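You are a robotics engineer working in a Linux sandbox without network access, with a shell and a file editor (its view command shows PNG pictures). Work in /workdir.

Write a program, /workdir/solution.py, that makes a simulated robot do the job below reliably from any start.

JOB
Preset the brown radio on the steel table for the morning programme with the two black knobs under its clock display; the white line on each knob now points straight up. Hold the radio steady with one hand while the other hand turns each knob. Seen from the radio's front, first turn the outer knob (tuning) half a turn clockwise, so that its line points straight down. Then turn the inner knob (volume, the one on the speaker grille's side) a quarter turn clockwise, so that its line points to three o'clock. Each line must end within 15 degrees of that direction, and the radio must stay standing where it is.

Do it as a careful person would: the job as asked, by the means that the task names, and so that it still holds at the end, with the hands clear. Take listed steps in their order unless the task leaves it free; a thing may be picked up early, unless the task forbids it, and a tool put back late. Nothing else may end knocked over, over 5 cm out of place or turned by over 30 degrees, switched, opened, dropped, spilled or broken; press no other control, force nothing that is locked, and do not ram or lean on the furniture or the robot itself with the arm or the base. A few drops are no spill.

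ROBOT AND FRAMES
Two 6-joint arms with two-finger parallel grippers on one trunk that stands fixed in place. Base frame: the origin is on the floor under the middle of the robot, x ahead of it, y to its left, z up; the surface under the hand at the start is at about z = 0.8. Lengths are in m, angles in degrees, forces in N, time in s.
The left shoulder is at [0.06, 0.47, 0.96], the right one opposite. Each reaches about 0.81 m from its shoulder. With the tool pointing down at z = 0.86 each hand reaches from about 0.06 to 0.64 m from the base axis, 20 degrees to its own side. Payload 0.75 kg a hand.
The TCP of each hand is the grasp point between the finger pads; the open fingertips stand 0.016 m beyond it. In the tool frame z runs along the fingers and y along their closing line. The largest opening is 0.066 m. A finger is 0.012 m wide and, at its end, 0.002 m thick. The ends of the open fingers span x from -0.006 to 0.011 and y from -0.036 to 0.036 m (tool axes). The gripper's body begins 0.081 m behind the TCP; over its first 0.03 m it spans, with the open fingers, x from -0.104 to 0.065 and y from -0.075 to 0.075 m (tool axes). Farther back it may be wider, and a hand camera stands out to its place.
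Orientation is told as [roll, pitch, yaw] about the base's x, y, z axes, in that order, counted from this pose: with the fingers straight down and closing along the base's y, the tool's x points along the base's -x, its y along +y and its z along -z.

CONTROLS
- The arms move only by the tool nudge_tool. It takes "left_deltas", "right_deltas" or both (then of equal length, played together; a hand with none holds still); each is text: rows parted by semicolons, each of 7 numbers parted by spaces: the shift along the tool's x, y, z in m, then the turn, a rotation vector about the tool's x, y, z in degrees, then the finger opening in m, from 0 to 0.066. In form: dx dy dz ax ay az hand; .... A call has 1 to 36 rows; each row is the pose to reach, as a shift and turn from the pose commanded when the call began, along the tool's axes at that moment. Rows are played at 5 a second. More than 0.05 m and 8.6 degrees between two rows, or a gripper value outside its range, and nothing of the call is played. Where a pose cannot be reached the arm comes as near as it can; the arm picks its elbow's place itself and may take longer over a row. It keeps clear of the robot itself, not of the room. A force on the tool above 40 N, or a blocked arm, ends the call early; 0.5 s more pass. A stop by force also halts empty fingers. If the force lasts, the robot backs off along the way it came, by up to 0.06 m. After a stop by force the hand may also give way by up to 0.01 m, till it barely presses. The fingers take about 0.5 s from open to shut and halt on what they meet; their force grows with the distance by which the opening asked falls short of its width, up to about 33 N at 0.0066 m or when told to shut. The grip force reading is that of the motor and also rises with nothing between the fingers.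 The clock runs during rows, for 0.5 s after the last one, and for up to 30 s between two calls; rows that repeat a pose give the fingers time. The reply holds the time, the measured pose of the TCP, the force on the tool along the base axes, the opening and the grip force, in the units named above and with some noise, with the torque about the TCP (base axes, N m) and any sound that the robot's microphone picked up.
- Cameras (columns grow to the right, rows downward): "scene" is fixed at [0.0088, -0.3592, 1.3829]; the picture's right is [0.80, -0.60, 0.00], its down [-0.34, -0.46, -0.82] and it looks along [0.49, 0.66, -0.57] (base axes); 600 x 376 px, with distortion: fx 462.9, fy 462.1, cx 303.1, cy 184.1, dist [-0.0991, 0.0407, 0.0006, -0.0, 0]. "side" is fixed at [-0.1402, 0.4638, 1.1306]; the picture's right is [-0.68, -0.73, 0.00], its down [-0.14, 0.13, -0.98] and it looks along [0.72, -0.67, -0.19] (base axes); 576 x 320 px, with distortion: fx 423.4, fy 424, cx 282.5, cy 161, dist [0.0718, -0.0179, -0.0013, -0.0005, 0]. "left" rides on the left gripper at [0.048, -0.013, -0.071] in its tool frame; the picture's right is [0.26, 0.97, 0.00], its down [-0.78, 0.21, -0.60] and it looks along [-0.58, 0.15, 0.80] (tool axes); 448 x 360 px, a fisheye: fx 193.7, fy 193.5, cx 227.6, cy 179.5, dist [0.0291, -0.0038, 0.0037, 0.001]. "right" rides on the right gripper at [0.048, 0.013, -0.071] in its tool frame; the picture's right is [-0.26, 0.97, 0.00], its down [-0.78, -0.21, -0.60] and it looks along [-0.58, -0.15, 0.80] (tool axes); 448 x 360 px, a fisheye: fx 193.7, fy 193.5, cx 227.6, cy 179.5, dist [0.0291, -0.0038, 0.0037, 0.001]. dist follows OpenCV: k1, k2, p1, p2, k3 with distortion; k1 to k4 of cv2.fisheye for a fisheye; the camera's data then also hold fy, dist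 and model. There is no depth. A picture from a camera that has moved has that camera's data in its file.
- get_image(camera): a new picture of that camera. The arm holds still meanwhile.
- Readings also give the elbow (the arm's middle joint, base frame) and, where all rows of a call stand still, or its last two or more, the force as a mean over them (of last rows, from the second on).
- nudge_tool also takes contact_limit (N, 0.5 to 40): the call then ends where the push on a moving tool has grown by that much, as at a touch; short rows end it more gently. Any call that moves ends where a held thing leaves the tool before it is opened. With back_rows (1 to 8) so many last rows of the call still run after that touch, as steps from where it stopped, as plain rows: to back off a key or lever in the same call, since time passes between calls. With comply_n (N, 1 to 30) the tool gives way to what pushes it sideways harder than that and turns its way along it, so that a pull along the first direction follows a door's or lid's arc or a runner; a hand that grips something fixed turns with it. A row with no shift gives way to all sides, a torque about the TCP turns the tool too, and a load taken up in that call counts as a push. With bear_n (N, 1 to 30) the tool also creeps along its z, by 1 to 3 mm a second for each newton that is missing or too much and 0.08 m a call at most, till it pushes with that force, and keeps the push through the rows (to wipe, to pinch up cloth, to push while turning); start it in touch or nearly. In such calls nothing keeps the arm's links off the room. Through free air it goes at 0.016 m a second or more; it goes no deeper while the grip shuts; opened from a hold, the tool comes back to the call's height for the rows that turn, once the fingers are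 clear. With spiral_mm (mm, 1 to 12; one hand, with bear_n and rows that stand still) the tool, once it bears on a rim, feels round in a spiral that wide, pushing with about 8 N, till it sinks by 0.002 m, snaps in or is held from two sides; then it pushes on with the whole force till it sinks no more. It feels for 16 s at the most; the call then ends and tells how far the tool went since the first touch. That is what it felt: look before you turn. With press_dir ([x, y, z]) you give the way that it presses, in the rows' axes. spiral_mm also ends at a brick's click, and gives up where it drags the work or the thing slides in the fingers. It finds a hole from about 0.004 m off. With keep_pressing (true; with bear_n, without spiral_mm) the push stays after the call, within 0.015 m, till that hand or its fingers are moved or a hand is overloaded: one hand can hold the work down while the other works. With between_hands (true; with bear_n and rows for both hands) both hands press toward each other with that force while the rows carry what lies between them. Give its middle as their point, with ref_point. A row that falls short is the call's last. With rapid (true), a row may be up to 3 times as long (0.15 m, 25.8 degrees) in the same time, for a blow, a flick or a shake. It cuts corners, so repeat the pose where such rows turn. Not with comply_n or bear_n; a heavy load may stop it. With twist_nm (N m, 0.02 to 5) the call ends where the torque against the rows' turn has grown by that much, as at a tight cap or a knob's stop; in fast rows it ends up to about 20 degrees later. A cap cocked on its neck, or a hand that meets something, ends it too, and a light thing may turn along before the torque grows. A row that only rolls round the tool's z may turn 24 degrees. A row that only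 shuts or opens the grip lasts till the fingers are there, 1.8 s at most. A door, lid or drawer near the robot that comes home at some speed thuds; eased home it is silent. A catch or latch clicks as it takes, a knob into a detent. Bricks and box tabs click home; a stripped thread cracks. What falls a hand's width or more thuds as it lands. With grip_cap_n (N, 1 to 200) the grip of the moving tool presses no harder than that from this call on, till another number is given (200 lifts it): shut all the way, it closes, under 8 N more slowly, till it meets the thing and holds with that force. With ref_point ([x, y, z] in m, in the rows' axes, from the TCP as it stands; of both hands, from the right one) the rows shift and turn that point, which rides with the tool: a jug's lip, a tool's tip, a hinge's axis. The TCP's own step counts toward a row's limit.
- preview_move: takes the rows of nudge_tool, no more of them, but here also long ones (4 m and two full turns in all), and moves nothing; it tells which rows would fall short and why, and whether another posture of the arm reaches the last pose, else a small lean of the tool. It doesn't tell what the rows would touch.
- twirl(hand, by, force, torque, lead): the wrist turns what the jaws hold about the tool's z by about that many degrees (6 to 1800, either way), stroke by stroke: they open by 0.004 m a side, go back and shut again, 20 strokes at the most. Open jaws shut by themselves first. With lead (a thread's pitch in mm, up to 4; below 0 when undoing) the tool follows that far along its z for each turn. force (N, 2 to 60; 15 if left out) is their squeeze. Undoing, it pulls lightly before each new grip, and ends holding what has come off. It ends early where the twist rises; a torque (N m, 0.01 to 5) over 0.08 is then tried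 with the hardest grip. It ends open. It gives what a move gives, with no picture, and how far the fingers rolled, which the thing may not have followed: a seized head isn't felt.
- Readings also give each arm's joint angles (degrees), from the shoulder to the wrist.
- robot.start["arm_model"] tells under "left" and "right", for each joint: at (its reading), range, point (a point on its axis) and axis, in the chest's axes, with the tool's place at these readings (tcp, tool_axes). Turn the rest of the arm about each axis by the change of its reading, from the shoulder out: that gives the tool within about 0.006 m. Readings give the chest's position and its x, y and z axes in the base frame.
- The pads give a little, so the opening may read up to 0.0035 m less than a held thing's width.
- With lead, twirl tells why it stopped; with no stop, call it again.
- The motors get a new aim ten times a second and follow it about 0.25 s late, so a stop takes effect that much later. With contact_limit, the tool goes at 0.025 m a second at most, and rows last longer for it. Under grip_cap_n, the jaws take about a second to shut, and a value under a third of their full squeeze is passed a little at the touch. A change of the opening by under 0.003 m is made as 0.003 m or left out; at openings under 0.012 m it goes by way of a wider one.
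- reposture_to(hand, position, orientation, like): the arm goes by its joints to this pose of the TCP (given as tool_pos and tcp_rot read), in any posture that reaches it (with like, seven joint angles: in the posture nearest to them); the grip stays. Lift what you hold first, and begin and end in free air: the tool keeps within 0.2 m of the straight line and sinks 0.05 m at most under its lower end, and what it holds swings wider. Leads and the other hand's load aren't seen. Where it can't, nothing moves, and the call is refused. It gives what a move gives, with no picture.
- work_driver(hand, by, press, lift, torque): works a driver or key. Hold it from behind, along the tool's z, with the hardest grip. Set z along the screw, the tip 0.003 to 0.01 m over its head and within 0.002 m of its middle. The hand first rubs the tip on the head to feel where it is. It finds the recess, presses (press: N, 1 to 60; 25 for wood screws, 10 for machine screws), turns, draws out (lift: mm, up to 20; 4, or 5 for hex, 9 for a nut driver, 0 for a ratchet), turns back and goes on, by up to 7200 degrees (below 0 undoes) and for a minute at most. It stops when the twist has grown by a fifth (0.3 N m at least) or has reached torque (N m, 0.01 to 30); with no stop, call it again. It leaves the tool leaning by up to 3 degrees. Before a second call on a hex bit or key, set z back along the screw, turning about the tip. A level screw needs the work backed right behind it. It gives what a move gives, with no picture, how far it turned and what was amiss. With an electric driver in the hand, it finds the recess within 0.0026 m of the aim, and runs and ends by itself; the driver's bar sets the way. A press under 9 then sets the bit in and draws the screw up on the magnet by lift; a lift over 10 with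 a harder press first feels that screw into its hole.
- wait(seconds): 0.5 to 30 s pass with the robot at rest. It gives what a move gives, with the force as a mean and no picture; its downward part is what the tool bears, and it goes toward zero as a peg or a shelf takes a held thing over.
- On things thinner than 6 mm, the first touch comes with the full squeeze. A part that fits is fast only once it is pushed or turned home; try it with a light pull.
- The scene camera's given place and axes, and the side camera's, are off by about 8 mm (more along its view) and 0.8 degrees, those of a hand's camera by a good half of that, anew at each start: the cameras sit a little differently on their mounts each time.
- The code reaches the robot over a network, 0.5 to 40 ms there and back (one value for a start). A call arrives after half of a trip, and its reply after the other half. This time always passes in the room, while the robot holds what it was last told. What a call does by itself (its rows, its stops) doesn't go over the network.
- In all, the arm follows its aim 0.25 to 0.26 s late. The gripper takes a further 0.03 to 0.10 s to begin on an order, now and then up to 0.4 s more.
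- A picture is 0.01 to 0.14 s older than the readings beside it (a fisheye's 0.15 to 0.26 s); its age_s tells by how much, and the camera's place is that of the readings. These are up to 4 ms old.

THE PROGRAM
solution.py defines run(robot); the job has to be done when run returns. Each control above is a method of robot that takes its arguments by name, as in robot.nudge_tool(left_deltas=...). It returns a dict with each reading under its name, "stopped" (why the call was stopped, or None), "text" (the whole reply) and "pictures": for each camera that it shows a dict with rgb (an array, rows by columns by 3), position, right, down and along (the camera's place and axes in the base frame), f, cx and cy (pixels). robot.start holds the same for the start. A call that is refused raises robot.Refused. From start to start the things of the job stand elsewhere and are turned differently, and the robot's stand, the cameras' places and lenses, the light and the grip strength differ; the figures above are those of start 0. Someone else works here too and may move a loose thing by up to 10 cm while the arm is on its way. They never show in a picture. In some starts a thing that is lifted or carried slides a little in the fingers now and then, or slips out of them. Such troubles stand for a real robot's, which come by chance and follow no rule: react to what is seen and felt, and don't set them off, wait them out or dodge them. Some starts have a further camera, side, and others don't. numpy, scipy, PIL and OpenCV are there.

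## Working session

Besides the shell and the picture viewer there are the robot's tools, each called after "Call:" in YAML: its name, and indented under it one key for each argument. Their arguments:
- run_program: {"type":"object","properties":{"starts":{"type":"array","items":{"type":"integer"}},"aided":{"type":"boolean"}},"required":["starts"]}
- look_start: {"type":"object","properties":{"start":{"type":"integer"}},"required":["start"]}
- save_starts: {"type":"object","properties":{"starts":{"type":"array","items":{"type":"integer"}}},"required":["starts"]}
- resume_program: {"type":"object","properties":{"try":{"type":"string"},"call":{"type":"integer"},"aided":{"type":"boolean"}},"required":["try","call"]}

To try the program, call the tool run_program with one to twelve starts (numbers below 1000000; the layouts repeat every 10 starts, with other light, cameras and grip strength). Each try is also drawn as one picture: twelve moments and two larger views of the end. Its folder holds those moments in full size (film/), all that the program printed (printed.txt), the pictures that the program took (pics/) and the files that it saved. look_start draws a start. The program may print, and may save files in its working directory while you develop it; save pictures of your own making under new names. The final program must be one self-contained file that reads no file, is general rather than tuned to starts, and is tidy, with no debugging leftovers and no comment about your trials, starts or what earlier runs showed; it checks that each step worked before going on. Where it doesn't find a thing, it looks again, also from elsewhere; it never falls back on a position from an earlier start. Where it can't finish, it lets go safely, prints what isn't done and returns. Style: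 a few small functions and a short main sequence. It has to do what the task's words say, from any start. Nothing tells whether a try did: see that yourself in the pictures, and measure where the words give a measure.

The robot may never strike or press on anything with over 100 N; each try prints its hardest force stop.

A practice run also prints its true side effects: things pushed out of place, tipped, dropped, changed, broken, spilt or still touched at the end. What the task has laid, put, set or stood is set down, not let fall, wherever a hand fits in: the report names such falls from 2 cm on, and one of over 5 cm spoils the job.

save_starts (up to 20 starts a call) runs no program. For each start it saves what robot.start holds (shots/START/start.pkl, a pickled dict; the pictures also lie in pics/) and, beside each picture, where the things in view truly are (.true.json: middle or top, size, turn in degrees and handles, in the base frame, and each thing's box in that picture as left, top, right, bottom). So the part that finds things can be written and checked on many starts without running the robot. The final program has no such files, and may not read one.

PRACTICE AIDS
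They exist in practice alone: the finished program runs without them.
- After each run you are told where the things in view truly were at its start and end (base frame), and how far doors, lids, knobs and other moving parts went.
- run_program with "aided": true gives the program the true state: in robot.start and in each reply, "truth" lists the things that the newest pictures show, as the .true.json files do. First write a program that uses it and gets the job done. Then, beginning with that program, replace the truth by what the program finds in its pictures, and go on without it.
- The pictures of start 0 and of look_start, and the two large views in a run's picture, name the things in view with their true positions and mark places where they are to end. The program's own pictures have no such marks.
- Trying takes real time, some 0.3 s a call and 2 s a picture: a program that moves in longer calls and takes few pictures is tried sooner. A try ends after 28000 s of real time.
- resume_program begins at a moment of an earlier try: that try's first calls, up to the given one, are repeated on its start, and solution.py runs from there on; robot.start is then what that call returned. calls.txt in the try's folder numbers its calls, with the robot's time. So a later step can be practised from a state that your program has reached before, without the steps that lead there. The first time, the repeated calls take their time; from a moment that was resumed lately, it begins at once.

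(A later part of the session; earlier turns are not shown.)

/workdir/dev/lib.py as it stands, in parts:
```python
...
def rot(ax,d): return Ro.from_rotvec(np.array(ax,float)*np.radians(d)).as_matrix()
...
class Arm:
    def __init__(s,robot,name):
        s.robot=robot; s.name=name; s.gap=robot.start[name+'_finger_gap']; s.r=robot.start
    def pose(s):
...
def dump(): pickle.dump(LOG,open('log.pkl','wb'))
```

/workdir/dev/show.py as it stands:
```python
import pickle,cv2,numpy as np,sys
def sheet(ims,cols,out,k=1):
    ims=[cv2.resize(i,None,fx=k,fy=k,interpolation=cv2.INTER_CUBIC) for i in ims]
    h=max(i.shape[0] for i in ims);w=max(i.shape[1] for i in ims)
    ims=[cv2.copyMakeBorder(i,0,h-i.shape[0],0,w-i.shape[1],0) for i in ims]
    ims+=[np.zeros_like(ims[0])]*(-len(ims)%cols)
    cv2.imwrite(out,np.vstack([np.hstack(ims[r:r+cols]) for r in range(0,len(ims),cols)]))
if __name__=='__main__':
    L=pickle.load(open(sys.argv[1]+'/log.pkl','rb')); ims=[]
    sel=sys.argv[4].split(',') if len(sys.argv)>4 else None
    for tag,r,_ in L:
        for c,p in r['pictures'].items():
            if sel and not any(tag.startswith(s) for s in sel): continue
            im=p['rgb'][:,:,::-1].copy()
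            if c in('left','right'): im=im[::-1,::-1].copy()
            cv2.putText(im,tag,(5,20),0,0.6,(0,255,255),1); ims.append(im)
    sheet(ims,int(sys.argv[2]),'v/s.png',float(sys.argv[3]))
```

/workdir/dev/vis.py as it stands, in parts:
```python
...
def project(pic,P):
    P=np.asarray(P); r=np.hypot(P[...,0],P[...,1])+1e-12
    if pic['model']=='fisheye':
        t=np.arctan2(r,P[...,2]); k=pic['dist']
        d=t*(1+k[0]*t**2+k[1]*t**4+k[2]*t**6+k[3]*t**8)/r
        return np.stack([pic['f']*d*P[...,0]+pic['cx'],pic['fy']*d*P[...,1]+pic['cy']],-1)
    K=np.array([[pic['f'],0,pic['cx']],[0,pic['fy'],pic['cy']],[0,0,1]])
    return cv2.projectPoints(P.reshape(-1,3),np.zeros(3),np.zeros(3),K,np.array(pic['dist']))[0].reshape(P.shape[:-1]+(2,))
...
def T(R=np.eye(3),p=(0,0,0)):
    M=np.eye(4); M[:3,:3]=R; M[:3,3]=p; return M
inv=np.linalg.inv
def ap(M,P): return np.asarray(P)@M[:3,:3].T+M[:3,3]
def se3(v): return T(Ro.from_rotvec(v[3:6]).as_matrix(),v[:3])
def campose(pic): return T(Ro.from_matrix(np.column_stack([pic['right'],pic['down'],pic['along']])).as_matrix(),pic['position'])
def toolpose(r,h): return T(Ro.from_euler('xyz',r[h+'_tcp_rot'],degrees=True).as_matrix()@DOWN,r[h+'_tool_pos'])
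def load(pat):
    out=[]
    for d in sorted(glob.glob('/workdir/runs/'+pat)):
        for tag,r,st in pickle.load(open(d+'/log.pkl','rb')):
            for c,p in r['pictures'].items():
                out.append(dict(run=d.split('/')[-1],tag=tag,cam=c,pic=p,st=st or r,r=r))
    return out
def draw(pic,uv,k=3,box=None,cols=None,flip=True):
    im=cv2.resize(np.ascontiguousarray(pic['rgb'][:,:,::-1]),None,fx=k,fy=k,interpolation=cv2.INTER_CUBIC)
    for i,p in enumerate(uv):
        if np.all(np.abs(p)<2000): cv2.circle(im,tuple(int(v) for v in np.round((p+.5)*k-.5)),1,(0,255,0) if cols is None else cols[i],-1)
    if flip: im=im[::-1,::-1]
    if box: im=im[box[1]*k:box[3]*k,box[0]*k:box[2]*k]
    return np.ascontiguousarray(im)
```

View /workdir/v/a.png

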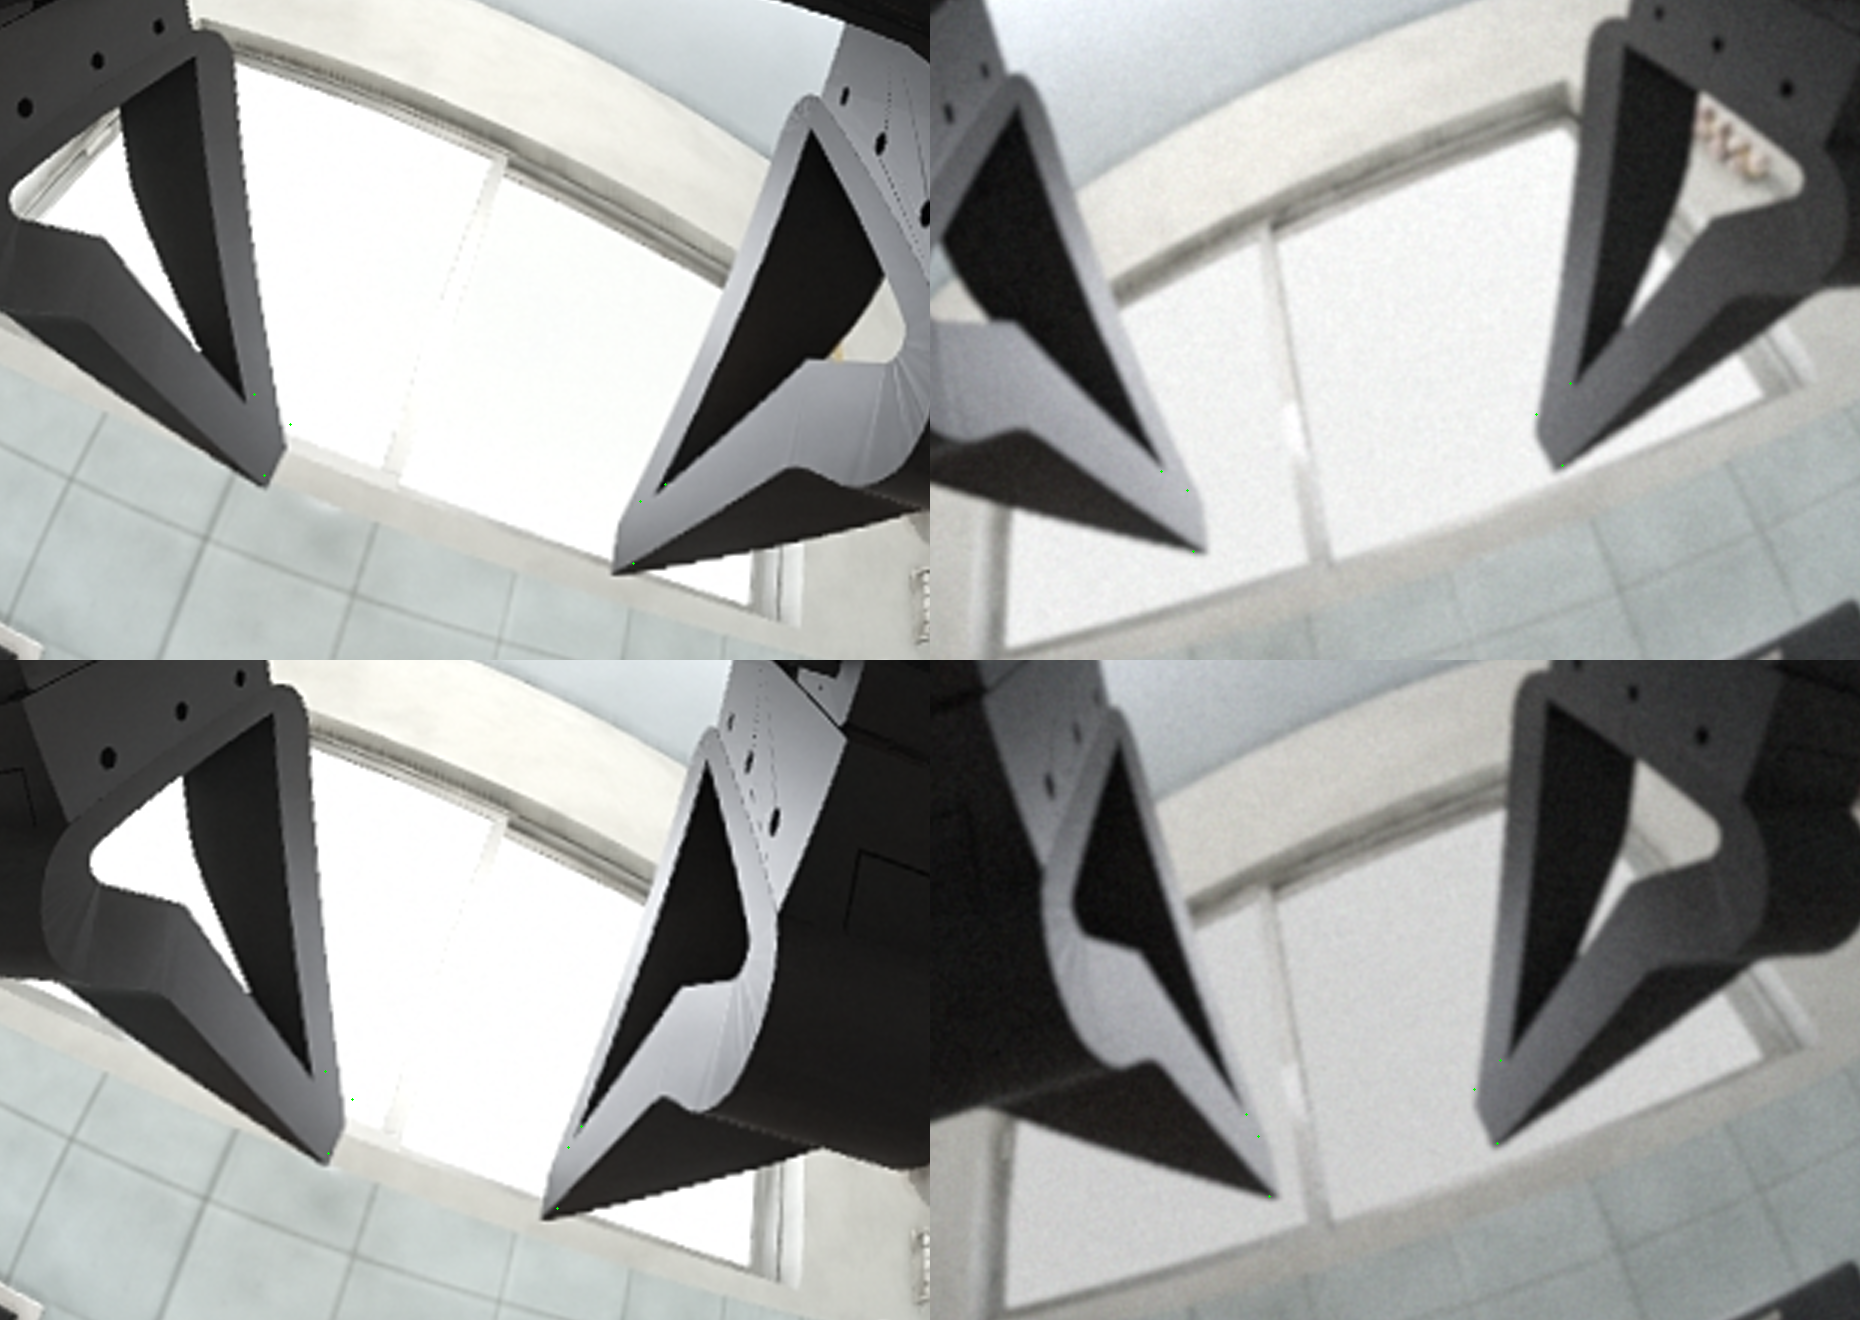

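```bash
cd /workdir && cat >> dev/vis.py <<'E'
def steps(img,uv,n,w):
    s=np.arange(-w-1,w+1.01,0.5); t=np.stack([-n[:,1],n[:,0]],1)
    prof=0
    for o in (-1,0,1):
        q=uv[:,None]+s[None,:,None]*n[:,None]+o*t[:,None]
        prof=prof+map_coordinates(img,[q[...,1],q[...,0]],order=1,mode='nearest')/3
    g=prof[:,4:]-prof[:,:-4]; s=s[2:-2]
    i=np.argmax((g*np.exp(-0.5*(s/w)**2))[:,1:-1],1)+1; r=np.arange(len(i))
    a,b,c=g[r,i-1],g[r,i],g[r,i+1]
    off=s[i]+0.5*np.clip(0.5*(a-c)/np.minimum(a-2*b+c,-1e-6),-1,1)
    return uv+off[:,None]*n,b
E
cat > dev/fitfinger.py <<'E'
import sys; sys.path.insert(0,'dev')
from vis import *
D=[d for d in load('003*') if d['tag'].startswith('sky')]
keys=sorted({(d['run'],d['cam']) for d in D})
NOM={h:np.mean([inv(toolpose(d['st'],h))@campose(d['pic']) for d in D if d['cam']==h],0) for h in('left','right')}
NOM['right'][0,3]=0.048
def outline(m,g):
    A=np.array([m[0],m[8],.016]);B=np.array([m[1],0,.016+m[7]]);A2=np.array([m[2],m[3],-.04]);C=np.array([m[4],m[5],-.015])
    P=[];Tn=[]
    for s in (1,-1):
        for a,b,n in((A2,A,14),(A,B,5),(B,C,12)):
            for f in np.linspace(.2,.8,n) if n==5 else np.linspace(.05,.93,n):
                p=a+(b-a)*f; P.append(p*[1,s,1]+[0,s*g/2,0]); Tn.append((b-a)*[1,s,1]*s)
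    return np.array(P),np.array(Tn)
m=np.array([-.003,.007,-.02,0,.018,.010,0,0,0]); x=np.r_[m,np.zeros(6*len(keys))]
def proj(x,d):
    i=keys.index((d['run'],d['cam'])); M=inv(NOM[d['cam']]@se3(x[9+6*i:15+6*i]))
    P,Tn=outline(x[:9],d['st'][d['cam']+'_finger_gap'])
    uv=project(d['pic'],ap(M,P)); t=project(d['pic'],ap(M,P+Tn*1e-3))-uv; t/=np.linalg.norm(t,axis=1)[:,None]
    return uv,np.stack([-t[:,1],t[:,0]],1)*SG
SG=float(sys.argv[1])
for w in (22,14,8,4,3,2):
    obs=[]
    for d in D:
        uv,n=proj(x,d); img=gaussian_filter(d['pic']['rgb'].mean(2),0.6)
        q,b=steps(img,uv,n,w); obs.append((q,n,b>15))
    def f(x):
        r=[np.sum((proj(x,d)[0]-q)*n,1)*ok/0.4 for d,(q,n,ok) in zip(D,obs)]
        return np.r_[np.concatenate(r),(x[9:].reshape(-1,6)/[.003,.003,.003,.007,.007,.007]).ravel(),x[6],x[7]/.0005,x[8]/.0005]
    r=least_squares(f,x,loss='soft_l1',f_scale=2,x_scale=.001,max_nfev=15); x=r.x
    print(w,np.median(np.abs(r.fun))*.4,np.percentile(np.abs(r.fun),90)*.4,x[:9]*1000)
print(np.c_[x[9:].reshape(-1,6)[:,:3]*1000,np.degrees(x[9:].reshape(-1,6)[:,3:])].round(2))
sheet([draw(d['pic'],proj(x,d)[0],2,(70,40,380,260)) for d in D[4:10]],3,'v/a.png')
E
python3 dev/fitfinger.py 1 | head -6;  python3 dev/fitfinger.py -1
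```

```text
22 0.8263144538240148 13.092859842032608 [  6.3697   9.2459 -21.4152  -1.4254  12.7673  38.8865   0.       1.2611   5.3866]
14 0.3177559383329185 8.048490760575431 [ 15.3045  15.5535 -23.8913  -1.0307   3.4488 109.7023   0.      -2.6094   4.4528]
8 0.0 4.5974792320347495 [  8.0368   8.7901 -26.5224   0.3187  19.0369  21.2702  -0.      -0.9702   9.2092]
4 0.0 2.492049518929437 [  4.8291   1.2535 -27.4754   2.2496  17.8379  20.3544  -0.      10.0869  11.5881]
3 0.0 2.0583256962475915 [  4.4391   4.8482 -28.4144   2.9019  17.7872  12.2529  -0.       0.7324  11.6626]
2 0.0 1.4875333635501231 [  4.241    2.9922 -30.5516   2.8936  19.028    5.4137  -0.       6.1591  11.5376]
22 0.40757286168959245 4.198172460444588 [ -3.8508   7.8746 -22.0975   6.6079  13.4104  15.155    0.      -1.9719   2.1239]
14 0.4373008872791362 3.416210973147876 [ -3.8882   8.3205 -19.7287   6.1391  14.5377   8.8927   0.      -3.7133   1.7891]
8 0.4330924405232801 2.589170399925441 [ -3.5095   7.9175 -19.9999   6.4322  14.537    9.5642  -0.      -2.2941   0.9186]
4 0.3329930881400788 2.255516547958663 [ -3.395    7.7604 -21.6551   7.2107  14.422   10.4189  -0.      -1.4753   0.437 ]
3 0.26436176325634714 2.0165836959315278 [ -3.2676   7.6985 -23.1098   7.7745  14.3348  11.1008   0.      -0.9327   0.2167]
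2 0.2114713681860506 1.4432122254876187 [ -3.0148   7.7071 -24.6122   8.3409  14.3318  11.7858   0.      -0.2754   0.0272]
[[  1.96   0.74   3.31  -0.52  -1.26  -0.74]
 [  1.05   5.56   9.48  -0.2    1.4    0.09]
 [  1.9    3.33  -8.08   0.3   -1.64  -0.66]
 [ -2.85  -0.14  -7.64   0.25   1.32   0.13]
 [  7.23  -2.01  -1.33   0.41  -1.91  -0.35]
 [ -2.31   3.09  -0.2   -0.23   2.12   0.73]
 [  4.23   6.11  -0.06   0.36  -1.7   -0.36]
 [ -5.85  -0.71  -0.48   0.42   2.19   0.8 ]
 [  6.13   5.7   -1.9    0.74  -2.15  -0.5 ]
 [  1.14   1.52  -5.63   0.29   2.06   0.64]
 [  8.66  -1.45   0.51   0.09  -2.26  -0.  ]
 [-10.83   1.85  -0.52   0.44   3.28   0.23]]
```

View /workdir/v/a.png

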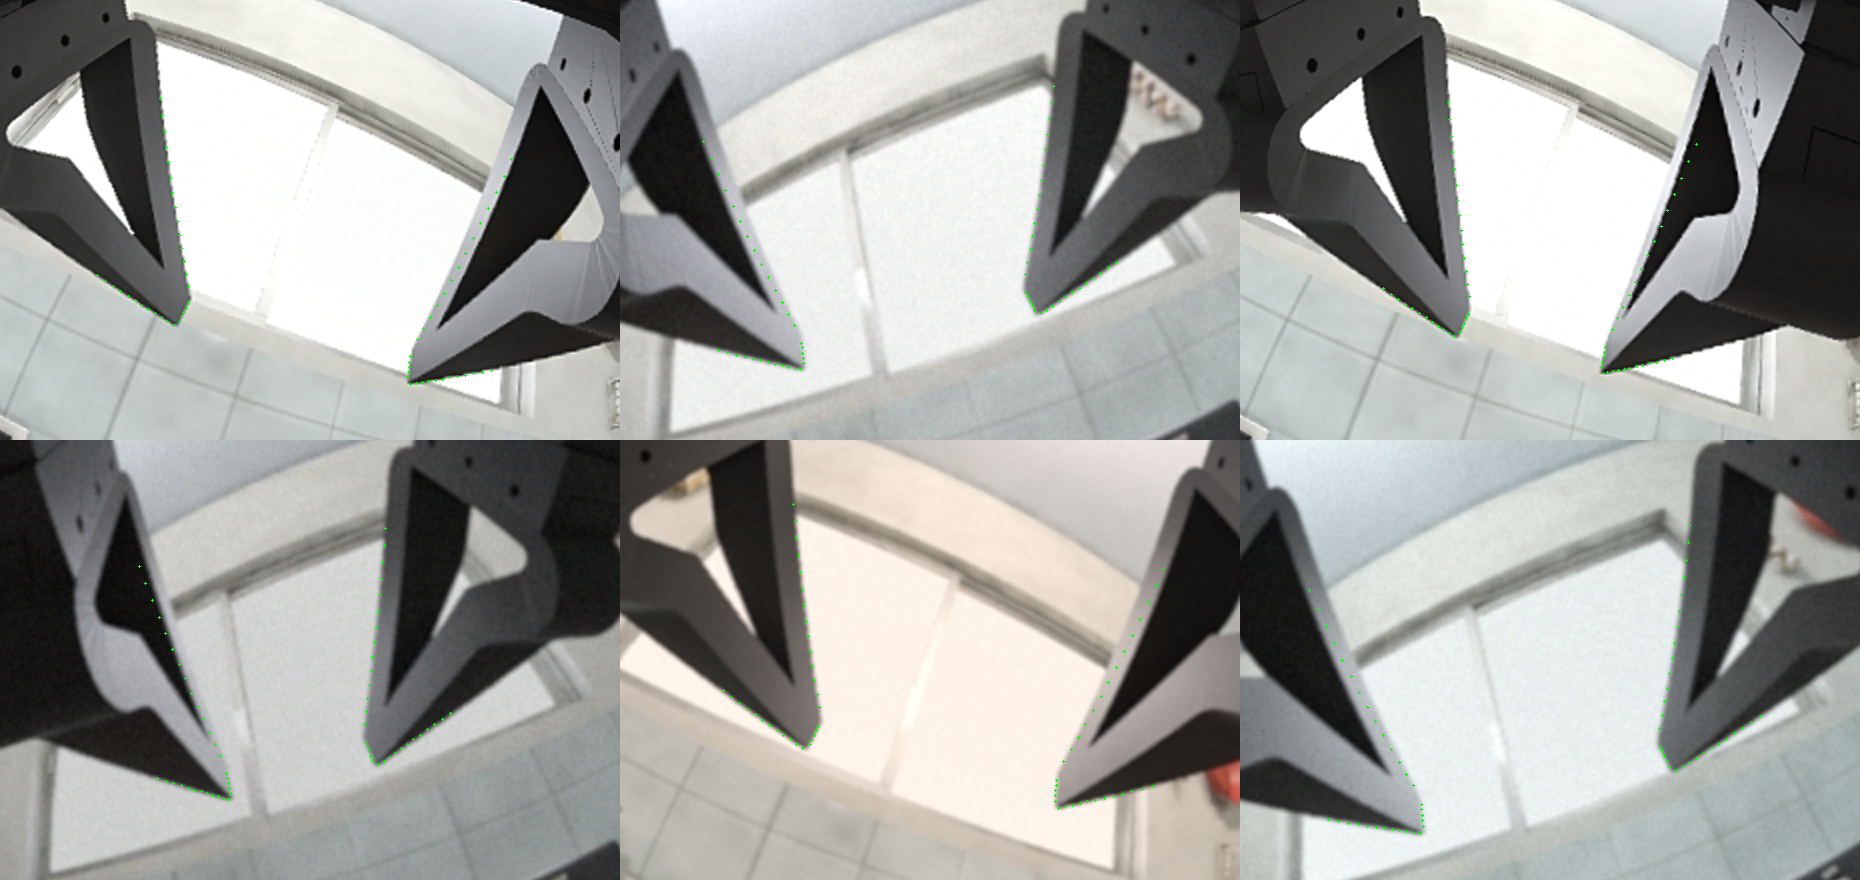

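```bash
cd /workdir && python3 - <<'E'
s=open('dev/fitfinger.py').read()
s=s.replace("img=gaussian_filter(d['pic']['rgb'].mean(2),0.6)","img=gaussian_filter(d['pic']['rgb'].mean(2),0.6); img=img if w<3 else np.maximum(img,110)")
s=s.replace("x[6],x[7]/.0005","x[6],x[3]/(1e-5 if w>3 else .002),x[7]/.0005").replace("max_nfev=15","max_nfev=40")
open('dev/fitfinger.py','w').write(s)
E
python3 dev/fitfinger.py -1
```

```text
22 0.42934026206920617 3.138925469441126 [ -4.5796   7.6669 -19.6604   5.1936  13.1489  16.0998   0.      -1.7201   1.7018]
14 0.4341800544849164 2.3878313252773764 [ -5.6029   7.7224 -16.2924   4.4687  14.5973   6.6755   0.      -4.4342   1.7915]
8 0.4024426515273083 2.086327407167684 [ -5.6354   7.6241 -15.6425   4.2736  14.2255   8.5632  -0.      -4.1239   1.5375]
4 0.39836641963704844 1.9384071935038794 [ -5.4612   7.5153 -15.9799   4.4689  14.1415   9.2942  -0.      -3.4514   1.2398]
3 0.25329348148647024 1.6168687553796646 [ -3.156    7.7904 -22.9822   7.5238  14.4048  12.4593   0.      -0.1228   0.0621]
2 0.19746742248730176 1.4082937722873932 [ -3.0182   7.7445 -24.9224   8.3157  14.0646  12.7376   0.      -0.2186   0.0262]
[[  1.53   0.57   3.33  -0.58  -1.03  -0.65]
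 [  1.27   5.79   9.55  -0.     1.28   0.02]
 [  1.02   2.81  -8.2    0.03  -1.21  -0.57]
 [ -2.75  -0.07  -8.06   0.29   1.33   0.05]
 [  7.14  -2.14  -1.28   0.39  -1.87  -0.27]
 [ -1.97   3.07  -0.32  -0.22   1.96   0.64]
 [  4.17   6.25   0.11   0.51  -1.67  -0.3 ]
 [ -5.34  -0.99  -0.56   0.28   1.92   0.73]
 [  5.96   5.92  -1.89   0.92  -2.08  -0.42]
 [  2.07   1.21  -5.76   0.13   1.6    0.53]
 [  8.41  -1.63   0.61   0.05  -2.13   0.05]
 [-10.63   1.9   -0.39   0.55   3.17   0.18]]
```

```bash
cd /workdir && python3 - <<'E'
s=open('dev/fitfinger.py').read()
s=s.replace("np.maximum(img,110)","np.maximum(img,0.68*np.percentile(img,90))").replace("b>15","b>10")
s=s.replace("r=[np.sum((proj(x,d)[0]-q)*n,1)*ok/0.4 for d,(q,n,ok) in zip(D,obs)]","r=[np.sum((proj(x,d)[0]-q)*n,1)*ok/0.4 for d,(q,n,ok) in zip(D,obs)]; r=[e/(1+(e/2)**2)**.25 for e in r]").replace("loss='soft_l1',f_scale=2,","")
open('dev/fitfinger.py','w').write(s)
E
python3 dev/fitfinger.py -1
```

```text
22 0.45562939727851737 1.7412711789405844 [-5.0834  7.4729 -8.9054  0.0399 13.8824 11.8458  0.     -1.0051  1.7784]
14 0.3568490735902457 1.4937807068258406 [-5.3335  7.7138 -9.3594  0.0446 15.0128  8.9139 -0.     -1.0978  1.3641]
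8 0.3391226629830786 1.3604893783069933 [-5.0817  7.729  -9.385   0.0443 14.8719  9.3421 -0.     -1.2719  1.2457]
4 0.29397503065849157 1.1233553171680777 [-4.9039  7.7888 -9.6696  0.0414 14.8165  9.5726 -0.     -1.3986  1.2057]
3 0.16025441521118994 0.5371265065580006 [ -2.2945   8.3051 -18.9422   4.0782  14.7569  13.1209  -0.       0.4397  -0.0433]
2 0.12078899661842 0.3906037494732511 [ -1.6764   8.4018 -22.1686   5.5387  13.9588  15.4945   0.       0.3679  -0.1522]
[[-1.37 -0.47  3.83 -0.58  0.7  -0.28]
 [ 3.86  5.05  9.94  0.09 -0.36 -0.39]
 [-2.14  1.56 -7.65 -0.08  0.46 -0.21]
 [-0.58 -0.67 -7.59  0.57  0.15 -0.27]
 [ 2.66 -4.02 -1.25 -0.13  0.62 -0.04]
 [ 1.89  1.69 -0.06 -0.48 -0.19  0.24]
 [ 0.21  4.7   0.    0.08  0.51  0.11]
 [-1.46 -2.48 -0.14  0.04 -0.26  0.46]
 [ 1.66  4.13 -1.86  0.39  0.28 -0.05]
 [ 3.31 -1.9   0.55 -0.25  0.02 -0.63]
 [ 3.59 -3.48  0.66 -0.44  0.6   0.31]
 [-5.54 -0.04 -0.62 -0.03  0.33 -0.07]]
```

View /workdir/v/a.png

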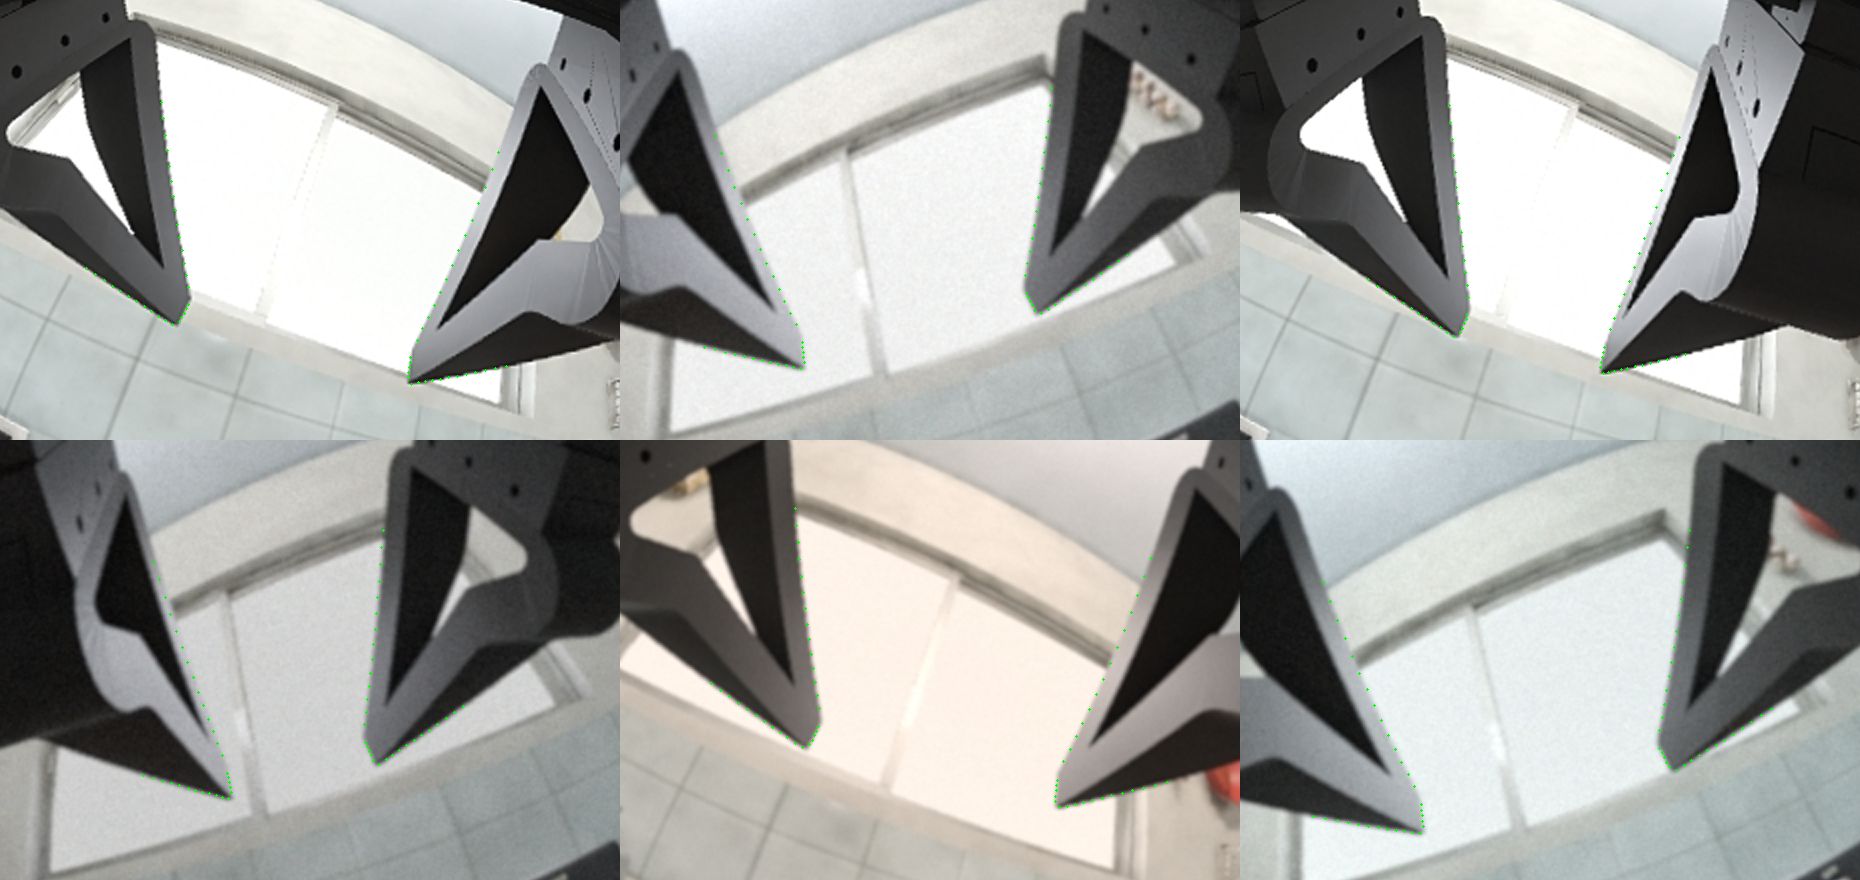

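```bash
cd /workdir && sed -i 's/for w in (22,14,8,4,3,2):/for w in (22,14,8,4,3,2,2,2,2):/; s/1e-5 if w>3 else .002/1e-5 if w>3 else .01/' dev/fitfinger.py && echo "pickle.dump(({k:NOM[k[1]]@se3(x[9+6*i:15+6*i]) for i,k in enumerate(keys)}),open('dev/mounts.pkl','wb'))" >> dev/fitfinger.py && python3 dev/fitfinger.py -1 | sed -n 8,9p && cat > /tmp/g.py <<'E'
import sys; sys.path.insert(0,'dev')
from vis import *
ims=[]
D=load('003_start2[12]')+load('003_start20')
for d in D:
    if d['tag']=='mid':
        r=[t for t in d['r']['truth'] if t['name']=='kitchen radio'][0]
        W=T(rot(Z,r['yaw']+90),r['centre'][:2]+[.8])
        y,z=np.meshgrid(np.arange(.16,-.16,-.0005),np.arange(.22,-.03,-.0005))
        uv=project(d['pic'],ap(inv(campose(d['pic']))@W,np.stack([y*0-.043,y,z],-1))).astype(np.float32)
        im=cv2.remap(d['pic']['rgb'][:,:,::-1],uv,None,cv2.INTER_CUBIC)
        f=im.astype(float); c=np.clip((f[...,2]-(f[...,0]+f[...,1])/2)*4+40,0,255).astype(np.uint8)
        ims+=[im,np.dstack([c]*3)]
sheet(ims[::2]+ims[1::2],3,'v/a.png')
E
python3 /tmp/g.py
```

```text
2 0.10675619601500178 0.38763598821619677 [ -1.6964   8.3848 -22.4227   5.6265  13.7974  15.8364   0.       0.3839  -0.1251]
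2 0.10664265796341199 0.37149353696953735 [ -1.699    8.3871 -22.3801   5.6072  13.8     15.8297   0.       0.3776  -0.1205]
```

View /workdir/v/a.png

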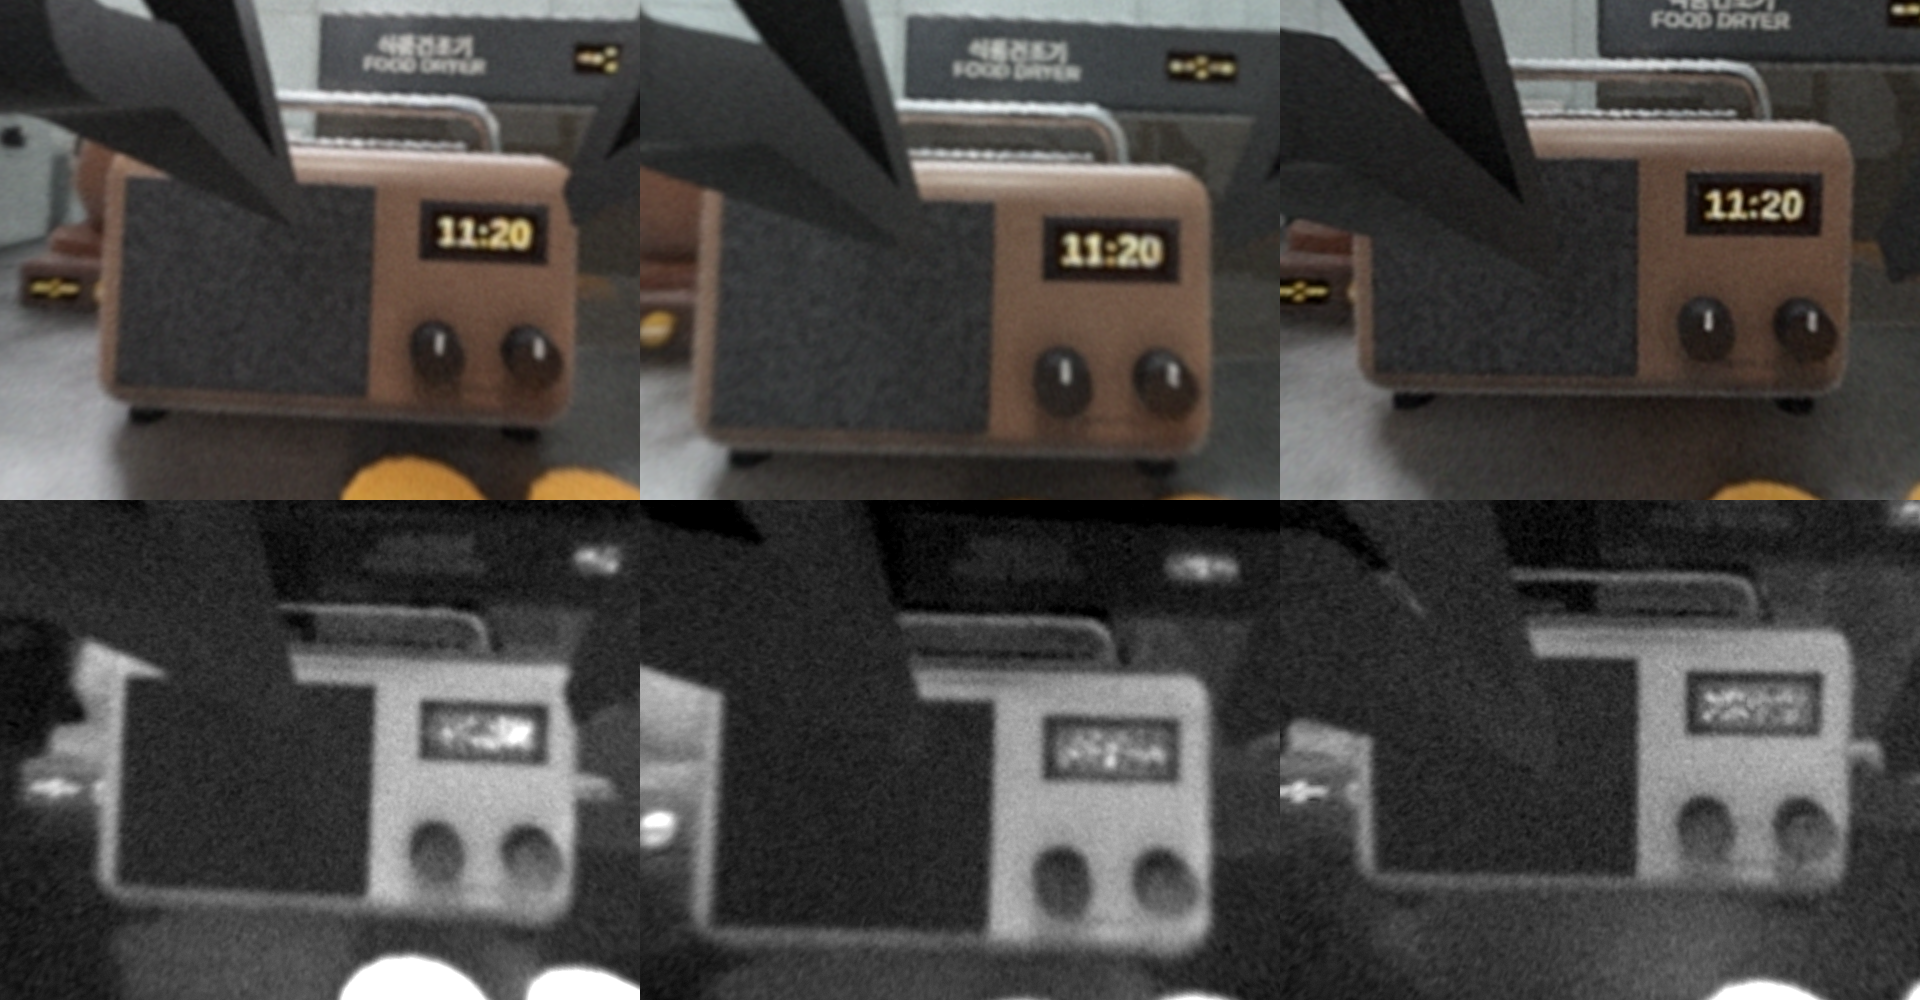

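```bash
cd /workdir && cat > dev/radio.py <<'E'
from vis import *
FINGER=np.array([[-.0224,.0056,-.04],[-.0017,0,.016],[.0084,0,.0164],[.0138,.0158,-.015]])
PAR=dict(dy0=-.1103,dy1=-.0442,dz0=.0986,dz1=.129,dx=-.044,gy0=-.020,gy1=.110,gz0=.030,gz1=.136,gx=-.044,kr=.0135,kx=-.0595,br=.018,bz0=.012,bz1=.16,by=.13,bx=.043)
KY=(-.0988,-.052); KZ=.056
def unit(v): return v/np.linalg.norm(v,axis=-1,keepdims=True)
def redness(pic):
    f=pic['rgb'].astype(np.float32)
    return cv2.GaussianBlur(f[...,0]-(f[...,1]+f[...,2])/2,(0,0),0.7)
def hidden(mount,gap,P,margin=.03):
    "P in camera frame"
    out=np.zeros(P.shape[:-1],bool); d=unit(P)
    for s in (1,-1):
        c=ap(inv(mount),FINGER*[1,s,1]+[0,s*gap/2,0]); n=unit(np.cross(c[:-1],c[1:])); n*=np.sign(n@c.mean(0))[:,None]
        out|=np.all(d@n.T>-margin,-1)
    return out
def seg(a,b,n): return np.array(a)+(np.array(b)-np.array(a))*((np.arange(n)+.5)/n)[:,None]
def edges(m,eye):
    "points, tangents, normals (toward brown), valid, kind"
    P=[];Tn=[];N=[];V=[];K=[]
    def add(p,t,n,v,k):
        for L,a in ((P,p),(Tn,t),(N,n)): L.append(np.broadcast_to(a,p.shape))
        V.append(np.broadcast_to(v,len(p))); K.append(np.full(len(p),k))
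    for k,pre in enumerate('dg'):
        x,y0,y1,z0,z1=[m[pre+s] for s in('x','y0','y1','z0','z1')]; e=.003
        for y,n in((y0,-Y),(y1,Y)): add(seg([x,y,z0+e],[x,y,z1-e],(8,20)[k]),Z,n,True,k)
        for z,n in((z0,-Z),(z1,Z)): add(seg([x,y0+e,z],[x,y1-e,z],(16,20)[k]),Y,n,True,k)
    a=np.radians(np.arange(0,360,10)); n=np.c_[0*a,np.cos(a),np.sin(a)]
    for y in KY:
        p=np.array([m['kx'],y,KZ])+m['kr']*n
        add(p,np.cross(X,n),n,np.sum(n*unit(eye-p),1)<0.02,2)
    r=m['br']; mid=np.array([0,0,(m['bz0']+m['bz1'])/2]); half=np.array([m['bx'],m['by'],(m['bz1']-m['bz0'])/2])-r
    for i in range(3):
        u,v,t=np.eye(3)[[(i+1)%3,(i+2)%3,i]]
        for su in(1,-1):
            for sv in(1,-1):
                c=mid+half*(su*u+sv*v); c=seg(c-half*t,c+half*t,(6,28,16)[i])
                w=eye-c; w=w-np.outer(w@t,t); L=np.linalg.norm(w,axis=1)[:,None]; w=w/L
                s=np.cross(t,w); s=s*np.sign(s@(su*u+sv*v))[:,None]
                n=w*r/L+s*np.sqrt(np.maximum(1-(r/L)**2,0))
                add(c+r*n,t,-n,(n@u*su>0)&(n@v*sv>0),3)
    return [np.concatenate(a) for a in (P,Tn,N,V,K)]
def edgeproj(m,pic,M):
    P,Tn,N,V,K=edges(m,inv(M)[:3,3]); C=ap(M,P)
    uv=project(pic,C); t=unit(project(pic,ap(M,P+Tn*1e-4))-uv); n=np.c_[-t[:,1],t[:,0]]
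    n*=np.sign(np.sum(n*(project(pic,ap(M,P+N*1e-4))-uv),1))[:,None]
    return uv,n,V,K,C
def inview(pic,uv):
    h,w=pic['rgb'].shape[:2]
    return (np.hypot(uv[...,0]-pic['cx'],uv[...,1]-pic['cy'])<210)&(uv[...,0]>5)&(uv[...,0]<w-6)&(uv[...,1]>5)&(uv[...,1]<h-6)
PX=.003
def template(m):
    y,z=np.meshgrid(np.arange(.135,-.1451,-PX),np.arange(.171,0,-PX))
    t=np.where((abs(y)<.124)&(z>.018)&(z<.154),1.,-.7)
    t[(y>m['gy0'])&(y<m['gy1'])&(z>m['gz0'])&(z<m['gz1'])]=-.3
    t[(y>m['dy0'])&(y<m['dy1'])&(z>m['dz0'])&(z<m['dz1'])]=-1
    for k in KY: t[np.hypot(y-k,z-KZ)<m['kr']]=-2
    return t.astype(np.float32)
def brown(pic):
    f=cv2.GaussianBlur(pic['rgb'].astype(np.float32),(0,0),1)+4; r,g,b=f[...,0],f[...,1],f[...,2]
    red=(r-(g+b)/2)/(r+10)
    return np.clip((red-.15)/.08,-1,1)*1-2*((g/b>1.6)|(r<45))*(red>.15)*np.clip((red-.15)/.08,0,1)
def coarse(m,pic,M,mount,gap,depths,yaws,rolls,sy,sz):
    B=brown(pic).astype(np.float32); t=template(m); best=(-1e9,)
    y,z=np.meshgrid(.135+sy-PX*np.arange(t.shape[1]+round(2*sy/PX)),.171+sz-PX*np.arange(t.shape[0]+round(2*sz/PX)))
    G=np.stack([0*y-.047,y,z],-1); piv=T(p=[-.043,-.07,.08])
    for dx in depths:
        for yw in yaws:
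            for ro in rolls:
                M1=M@T(p=[dx,0,0])@piv@T(rot(Z,yw)@rot(X,ro))@inv(piv); C=ap(M1,G); uv=project(pic,C)
                im=cv2.remap(B,uv.astype(np.float32),None,cv2.INTER_LINEAR)*(inview(pic,uv)&~hidden(mount,gap,C,0))
                s=cv2.matchTemplate(im.astype(np.float32),t,cv2.TM_CCORR); i,j=np.unravel_index(s.argmax(),s.shape)
                if s[i,j]>best[0]: best=(s[i,j],M1@T(p=[0,sy-j*PX,sz-i*PX]),dx,yw,ro)
    return best
PIV=T(p=[-.05,-.07,.07])
def observe(m,pic,M,mount,gap,w,img):
    uv,n,V,K,C=edgeproj(m,pic,M); ok=V&inview(pic,uv)&~hidden(mount,gap,C)
    q,b=steps(img,uv,n,w)
    return q,n,ok&(b>4),np.where(K==3,.4,1)*np.clip(b/12,0,1),ok
def refine(m,pic,M,mount,gap,ws=(8,5,3,2,2)):
    img=redness(pic); M0=M
    for w in ws:
        q,n,ok,wt,vis=observe(m,pic,M,mount,gap,w,img)
        P=edges(m,inv(M)[:3,3])[0][ok]
        def f(x):
            M1=M@PIV@se3(x)@inv(PIV)
            e=np.sum((project(pic,ap(M1,P))-q[ok])*n[ok],1)*wt[ok]/.4
            return np.r_[e/(1+(e/(w*.6))**2)**.35,x/[.01,.01,.01,.05,.05,.05]]
        x=least_squares(f,np.zeros(6),x_scale=.001,method='lm').x; M=M@PIV@se3(x)@inv(PIV)
    e=np.sum((project(pic,ap(M,P))-q[ok])*n[ok],1)
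    return M,(np.abs(e)<1).sum(),vis.sum()
def radio_true(d):
    r=[t for t in d['r']['truth'] if t['name']=='kitchen radio'][0]
    return T(rot(Z,r['yaw']+90),r['centre'][:2]+[.8])
E
cat > dev/fitradio.py <<'E'
import sys,time; sys.path.insert(0,'dev')
from radio import *
mounts=pickle.load(open('dev/mounts.pkl','rb'))
D=[d for d in load('003*') if d['cam']=='right' and d['tag'][:3] not in('sky','sta')]
m=dict(PAR); ims=[]
for d in D:
    d['mount']=mounts[d['run'],'right']; d['gap']=d['st']['right_finger_gap']
    M=inv(toolpose(d['st'],'right')@d['mount'])@radio_true(d); t=time.time()
    b=coarse(m,d['pic'],M,d['mount'],d['gap'],np.arange(-.03,.031,.01),[0],[-4,0,4],.045,.045); t1=time.time()
    d['M'],n,v=refine(m,d['pic'],b[1],d['mount'],d['gap'])
    print(d['run'][-2:],d['tag'],int(b[0]),np.round(b[2:],3),n,v,round(t1-t,2),round(time.time()-t1,2),end=' | ')
pickle.dump(D,open('/tmp/D.pkl','wb'))
def ov(d):
    uv,n,V,K,C=edgeproj(m,d['pic'],d['M']); ok=V&inview(d['pic'],uv)&~hidden(d['mount'],d['gap'],C)
    return draw(d['pic'],uv[ok],2,(0,40,330,330))
sheet([ov(d) for d in D[14:21]+D[21:23]],3,'v/a.png')
E
python3 dev/fitradio.py
```

```text
20 far 1958 [0.02 0.   0.  ] 197 238 0.07 0.07 | 20 mid 1873 [0.01 0.   0.  ] 138 214 0.06 0.08 | 20 near 1470 [0.01 0.   0.  ] 101 184 0.06 0.09 | 20 t0 944 [0.02 0.   0.  ] 62 105 0.06 0.07 | 20 t25 1202 [0.01 0.   0.  ] 67 123 0.06 0.08 | 20 v25 1252 [0.01 0.   0.  ] 65 123 0.07 0.07 | 20 v0 1036 [ 0.02  0.   -4.  ] 60 124 0.07 0.09 | 21 far 2068 [0. 0. 0.] 211 260 0.06 0.06 | 21 mid 1894 [0. 0. 0.] 168 226 0.07 0.07 | 21 near 1659 [0.01 0.   0.  ] 142 208 0.07 0.08 | 21 t0 1223 [0.02 0.   0.  ] 81 137 0.07 0.11 | 21 t25 1504 [0.01 0.   0.  ] 94 151 0.07 0.08 | 21 v25 1368 [0.01 0.   0.  ] 104 174 0.07 0.08 | 21 v0 1319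 [0.01 0.   0.  ] 87 171 0.07 0.07 | 22 far 2057 [-0.01  0.    0.  ] 220 250 0.07 0.07 | 22 mid 1950 [0. 0. 0.] 169 223 0.07 0.07 | 22 near 1600 [0. 0. 0.] 127 202 0.07 0.08 | 22 t0 1123 [0. 0. 0.] 70 129 0.08 0.08 | 22 t25 1386 [0. 0. 0.] 77 131 0.06 0.1 | 22 v25 1249 [0. 0. 0.] 93 179 0.07 0.15 | 22 v0 1109 [0. 0. 0.] 76 155 0.06 0.08 | 24 far 1562 [-0.02  0.    0.  ] 209 246 0.06 0.07 | 24 mid 1620 [0. 0. 0.] 178 224 0.06 0.07 | 24 near 1224 [-0.01  0.    0.  ] 94 146 0.05 0.06 | 24 t0 932 [0. 0. 0.] 55 111 0.06 0.12 | 24 t25 1137 [-0.01  0.    0.  ] 68 127 0.06 0.08 | 24 v25 1280 [0. 0. 0.] 65 121 0.07 0.13 | 24 v0 1228 [0. 0. 0.] 72 118 0.06 0.07 | 27 far 1984 [0.01 0.   0.  ] 227 254 0.06 0.06 | 27 mid 1985 [0.01 0.   0.  ] 173 226 0.05 0.07 | 27 near 1673 [0.01 0.   0.  ] 130 198 0.06 0.07 | 27 t0 1264 [0.02 0.   0.  ] 79 138 0.06 0.12 | 27 t25 1503 [0.01 0.   0.  ] 80 146 0.06 0.08 | 27 v25 1368 [0.02 0.   0.  ] 107 182 0.06 0.12 | 27 v0 1185 [0.02 0.   0.  ] 93 168 0.06 0.14 | 29 far 1954 [ 0.01  0.   -4.  ] 226 257 0.06 0.06 | 29 mid 1907 [ 0.01  0.   -4.  ] 157 221 0.06 0.08 | 29 near 1627 [ 0.01  0.   -4.  ] 127 202 0.07 0.12 | 29 t0 1141 [ 0.03  0.   -4.  ] 53 118 0.06 0.12 | 29 t25 1415 [ 0.01  0.   -4.  ] 82 141 0.07 0.08 | 29 v25 1265 [ 0.01  0.   -4.  ] 87 155 0.06 0.1 | 29 v0 1120 [ 0.02  0.   -4.  ] 73 150 0.06 0.12 | 
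```

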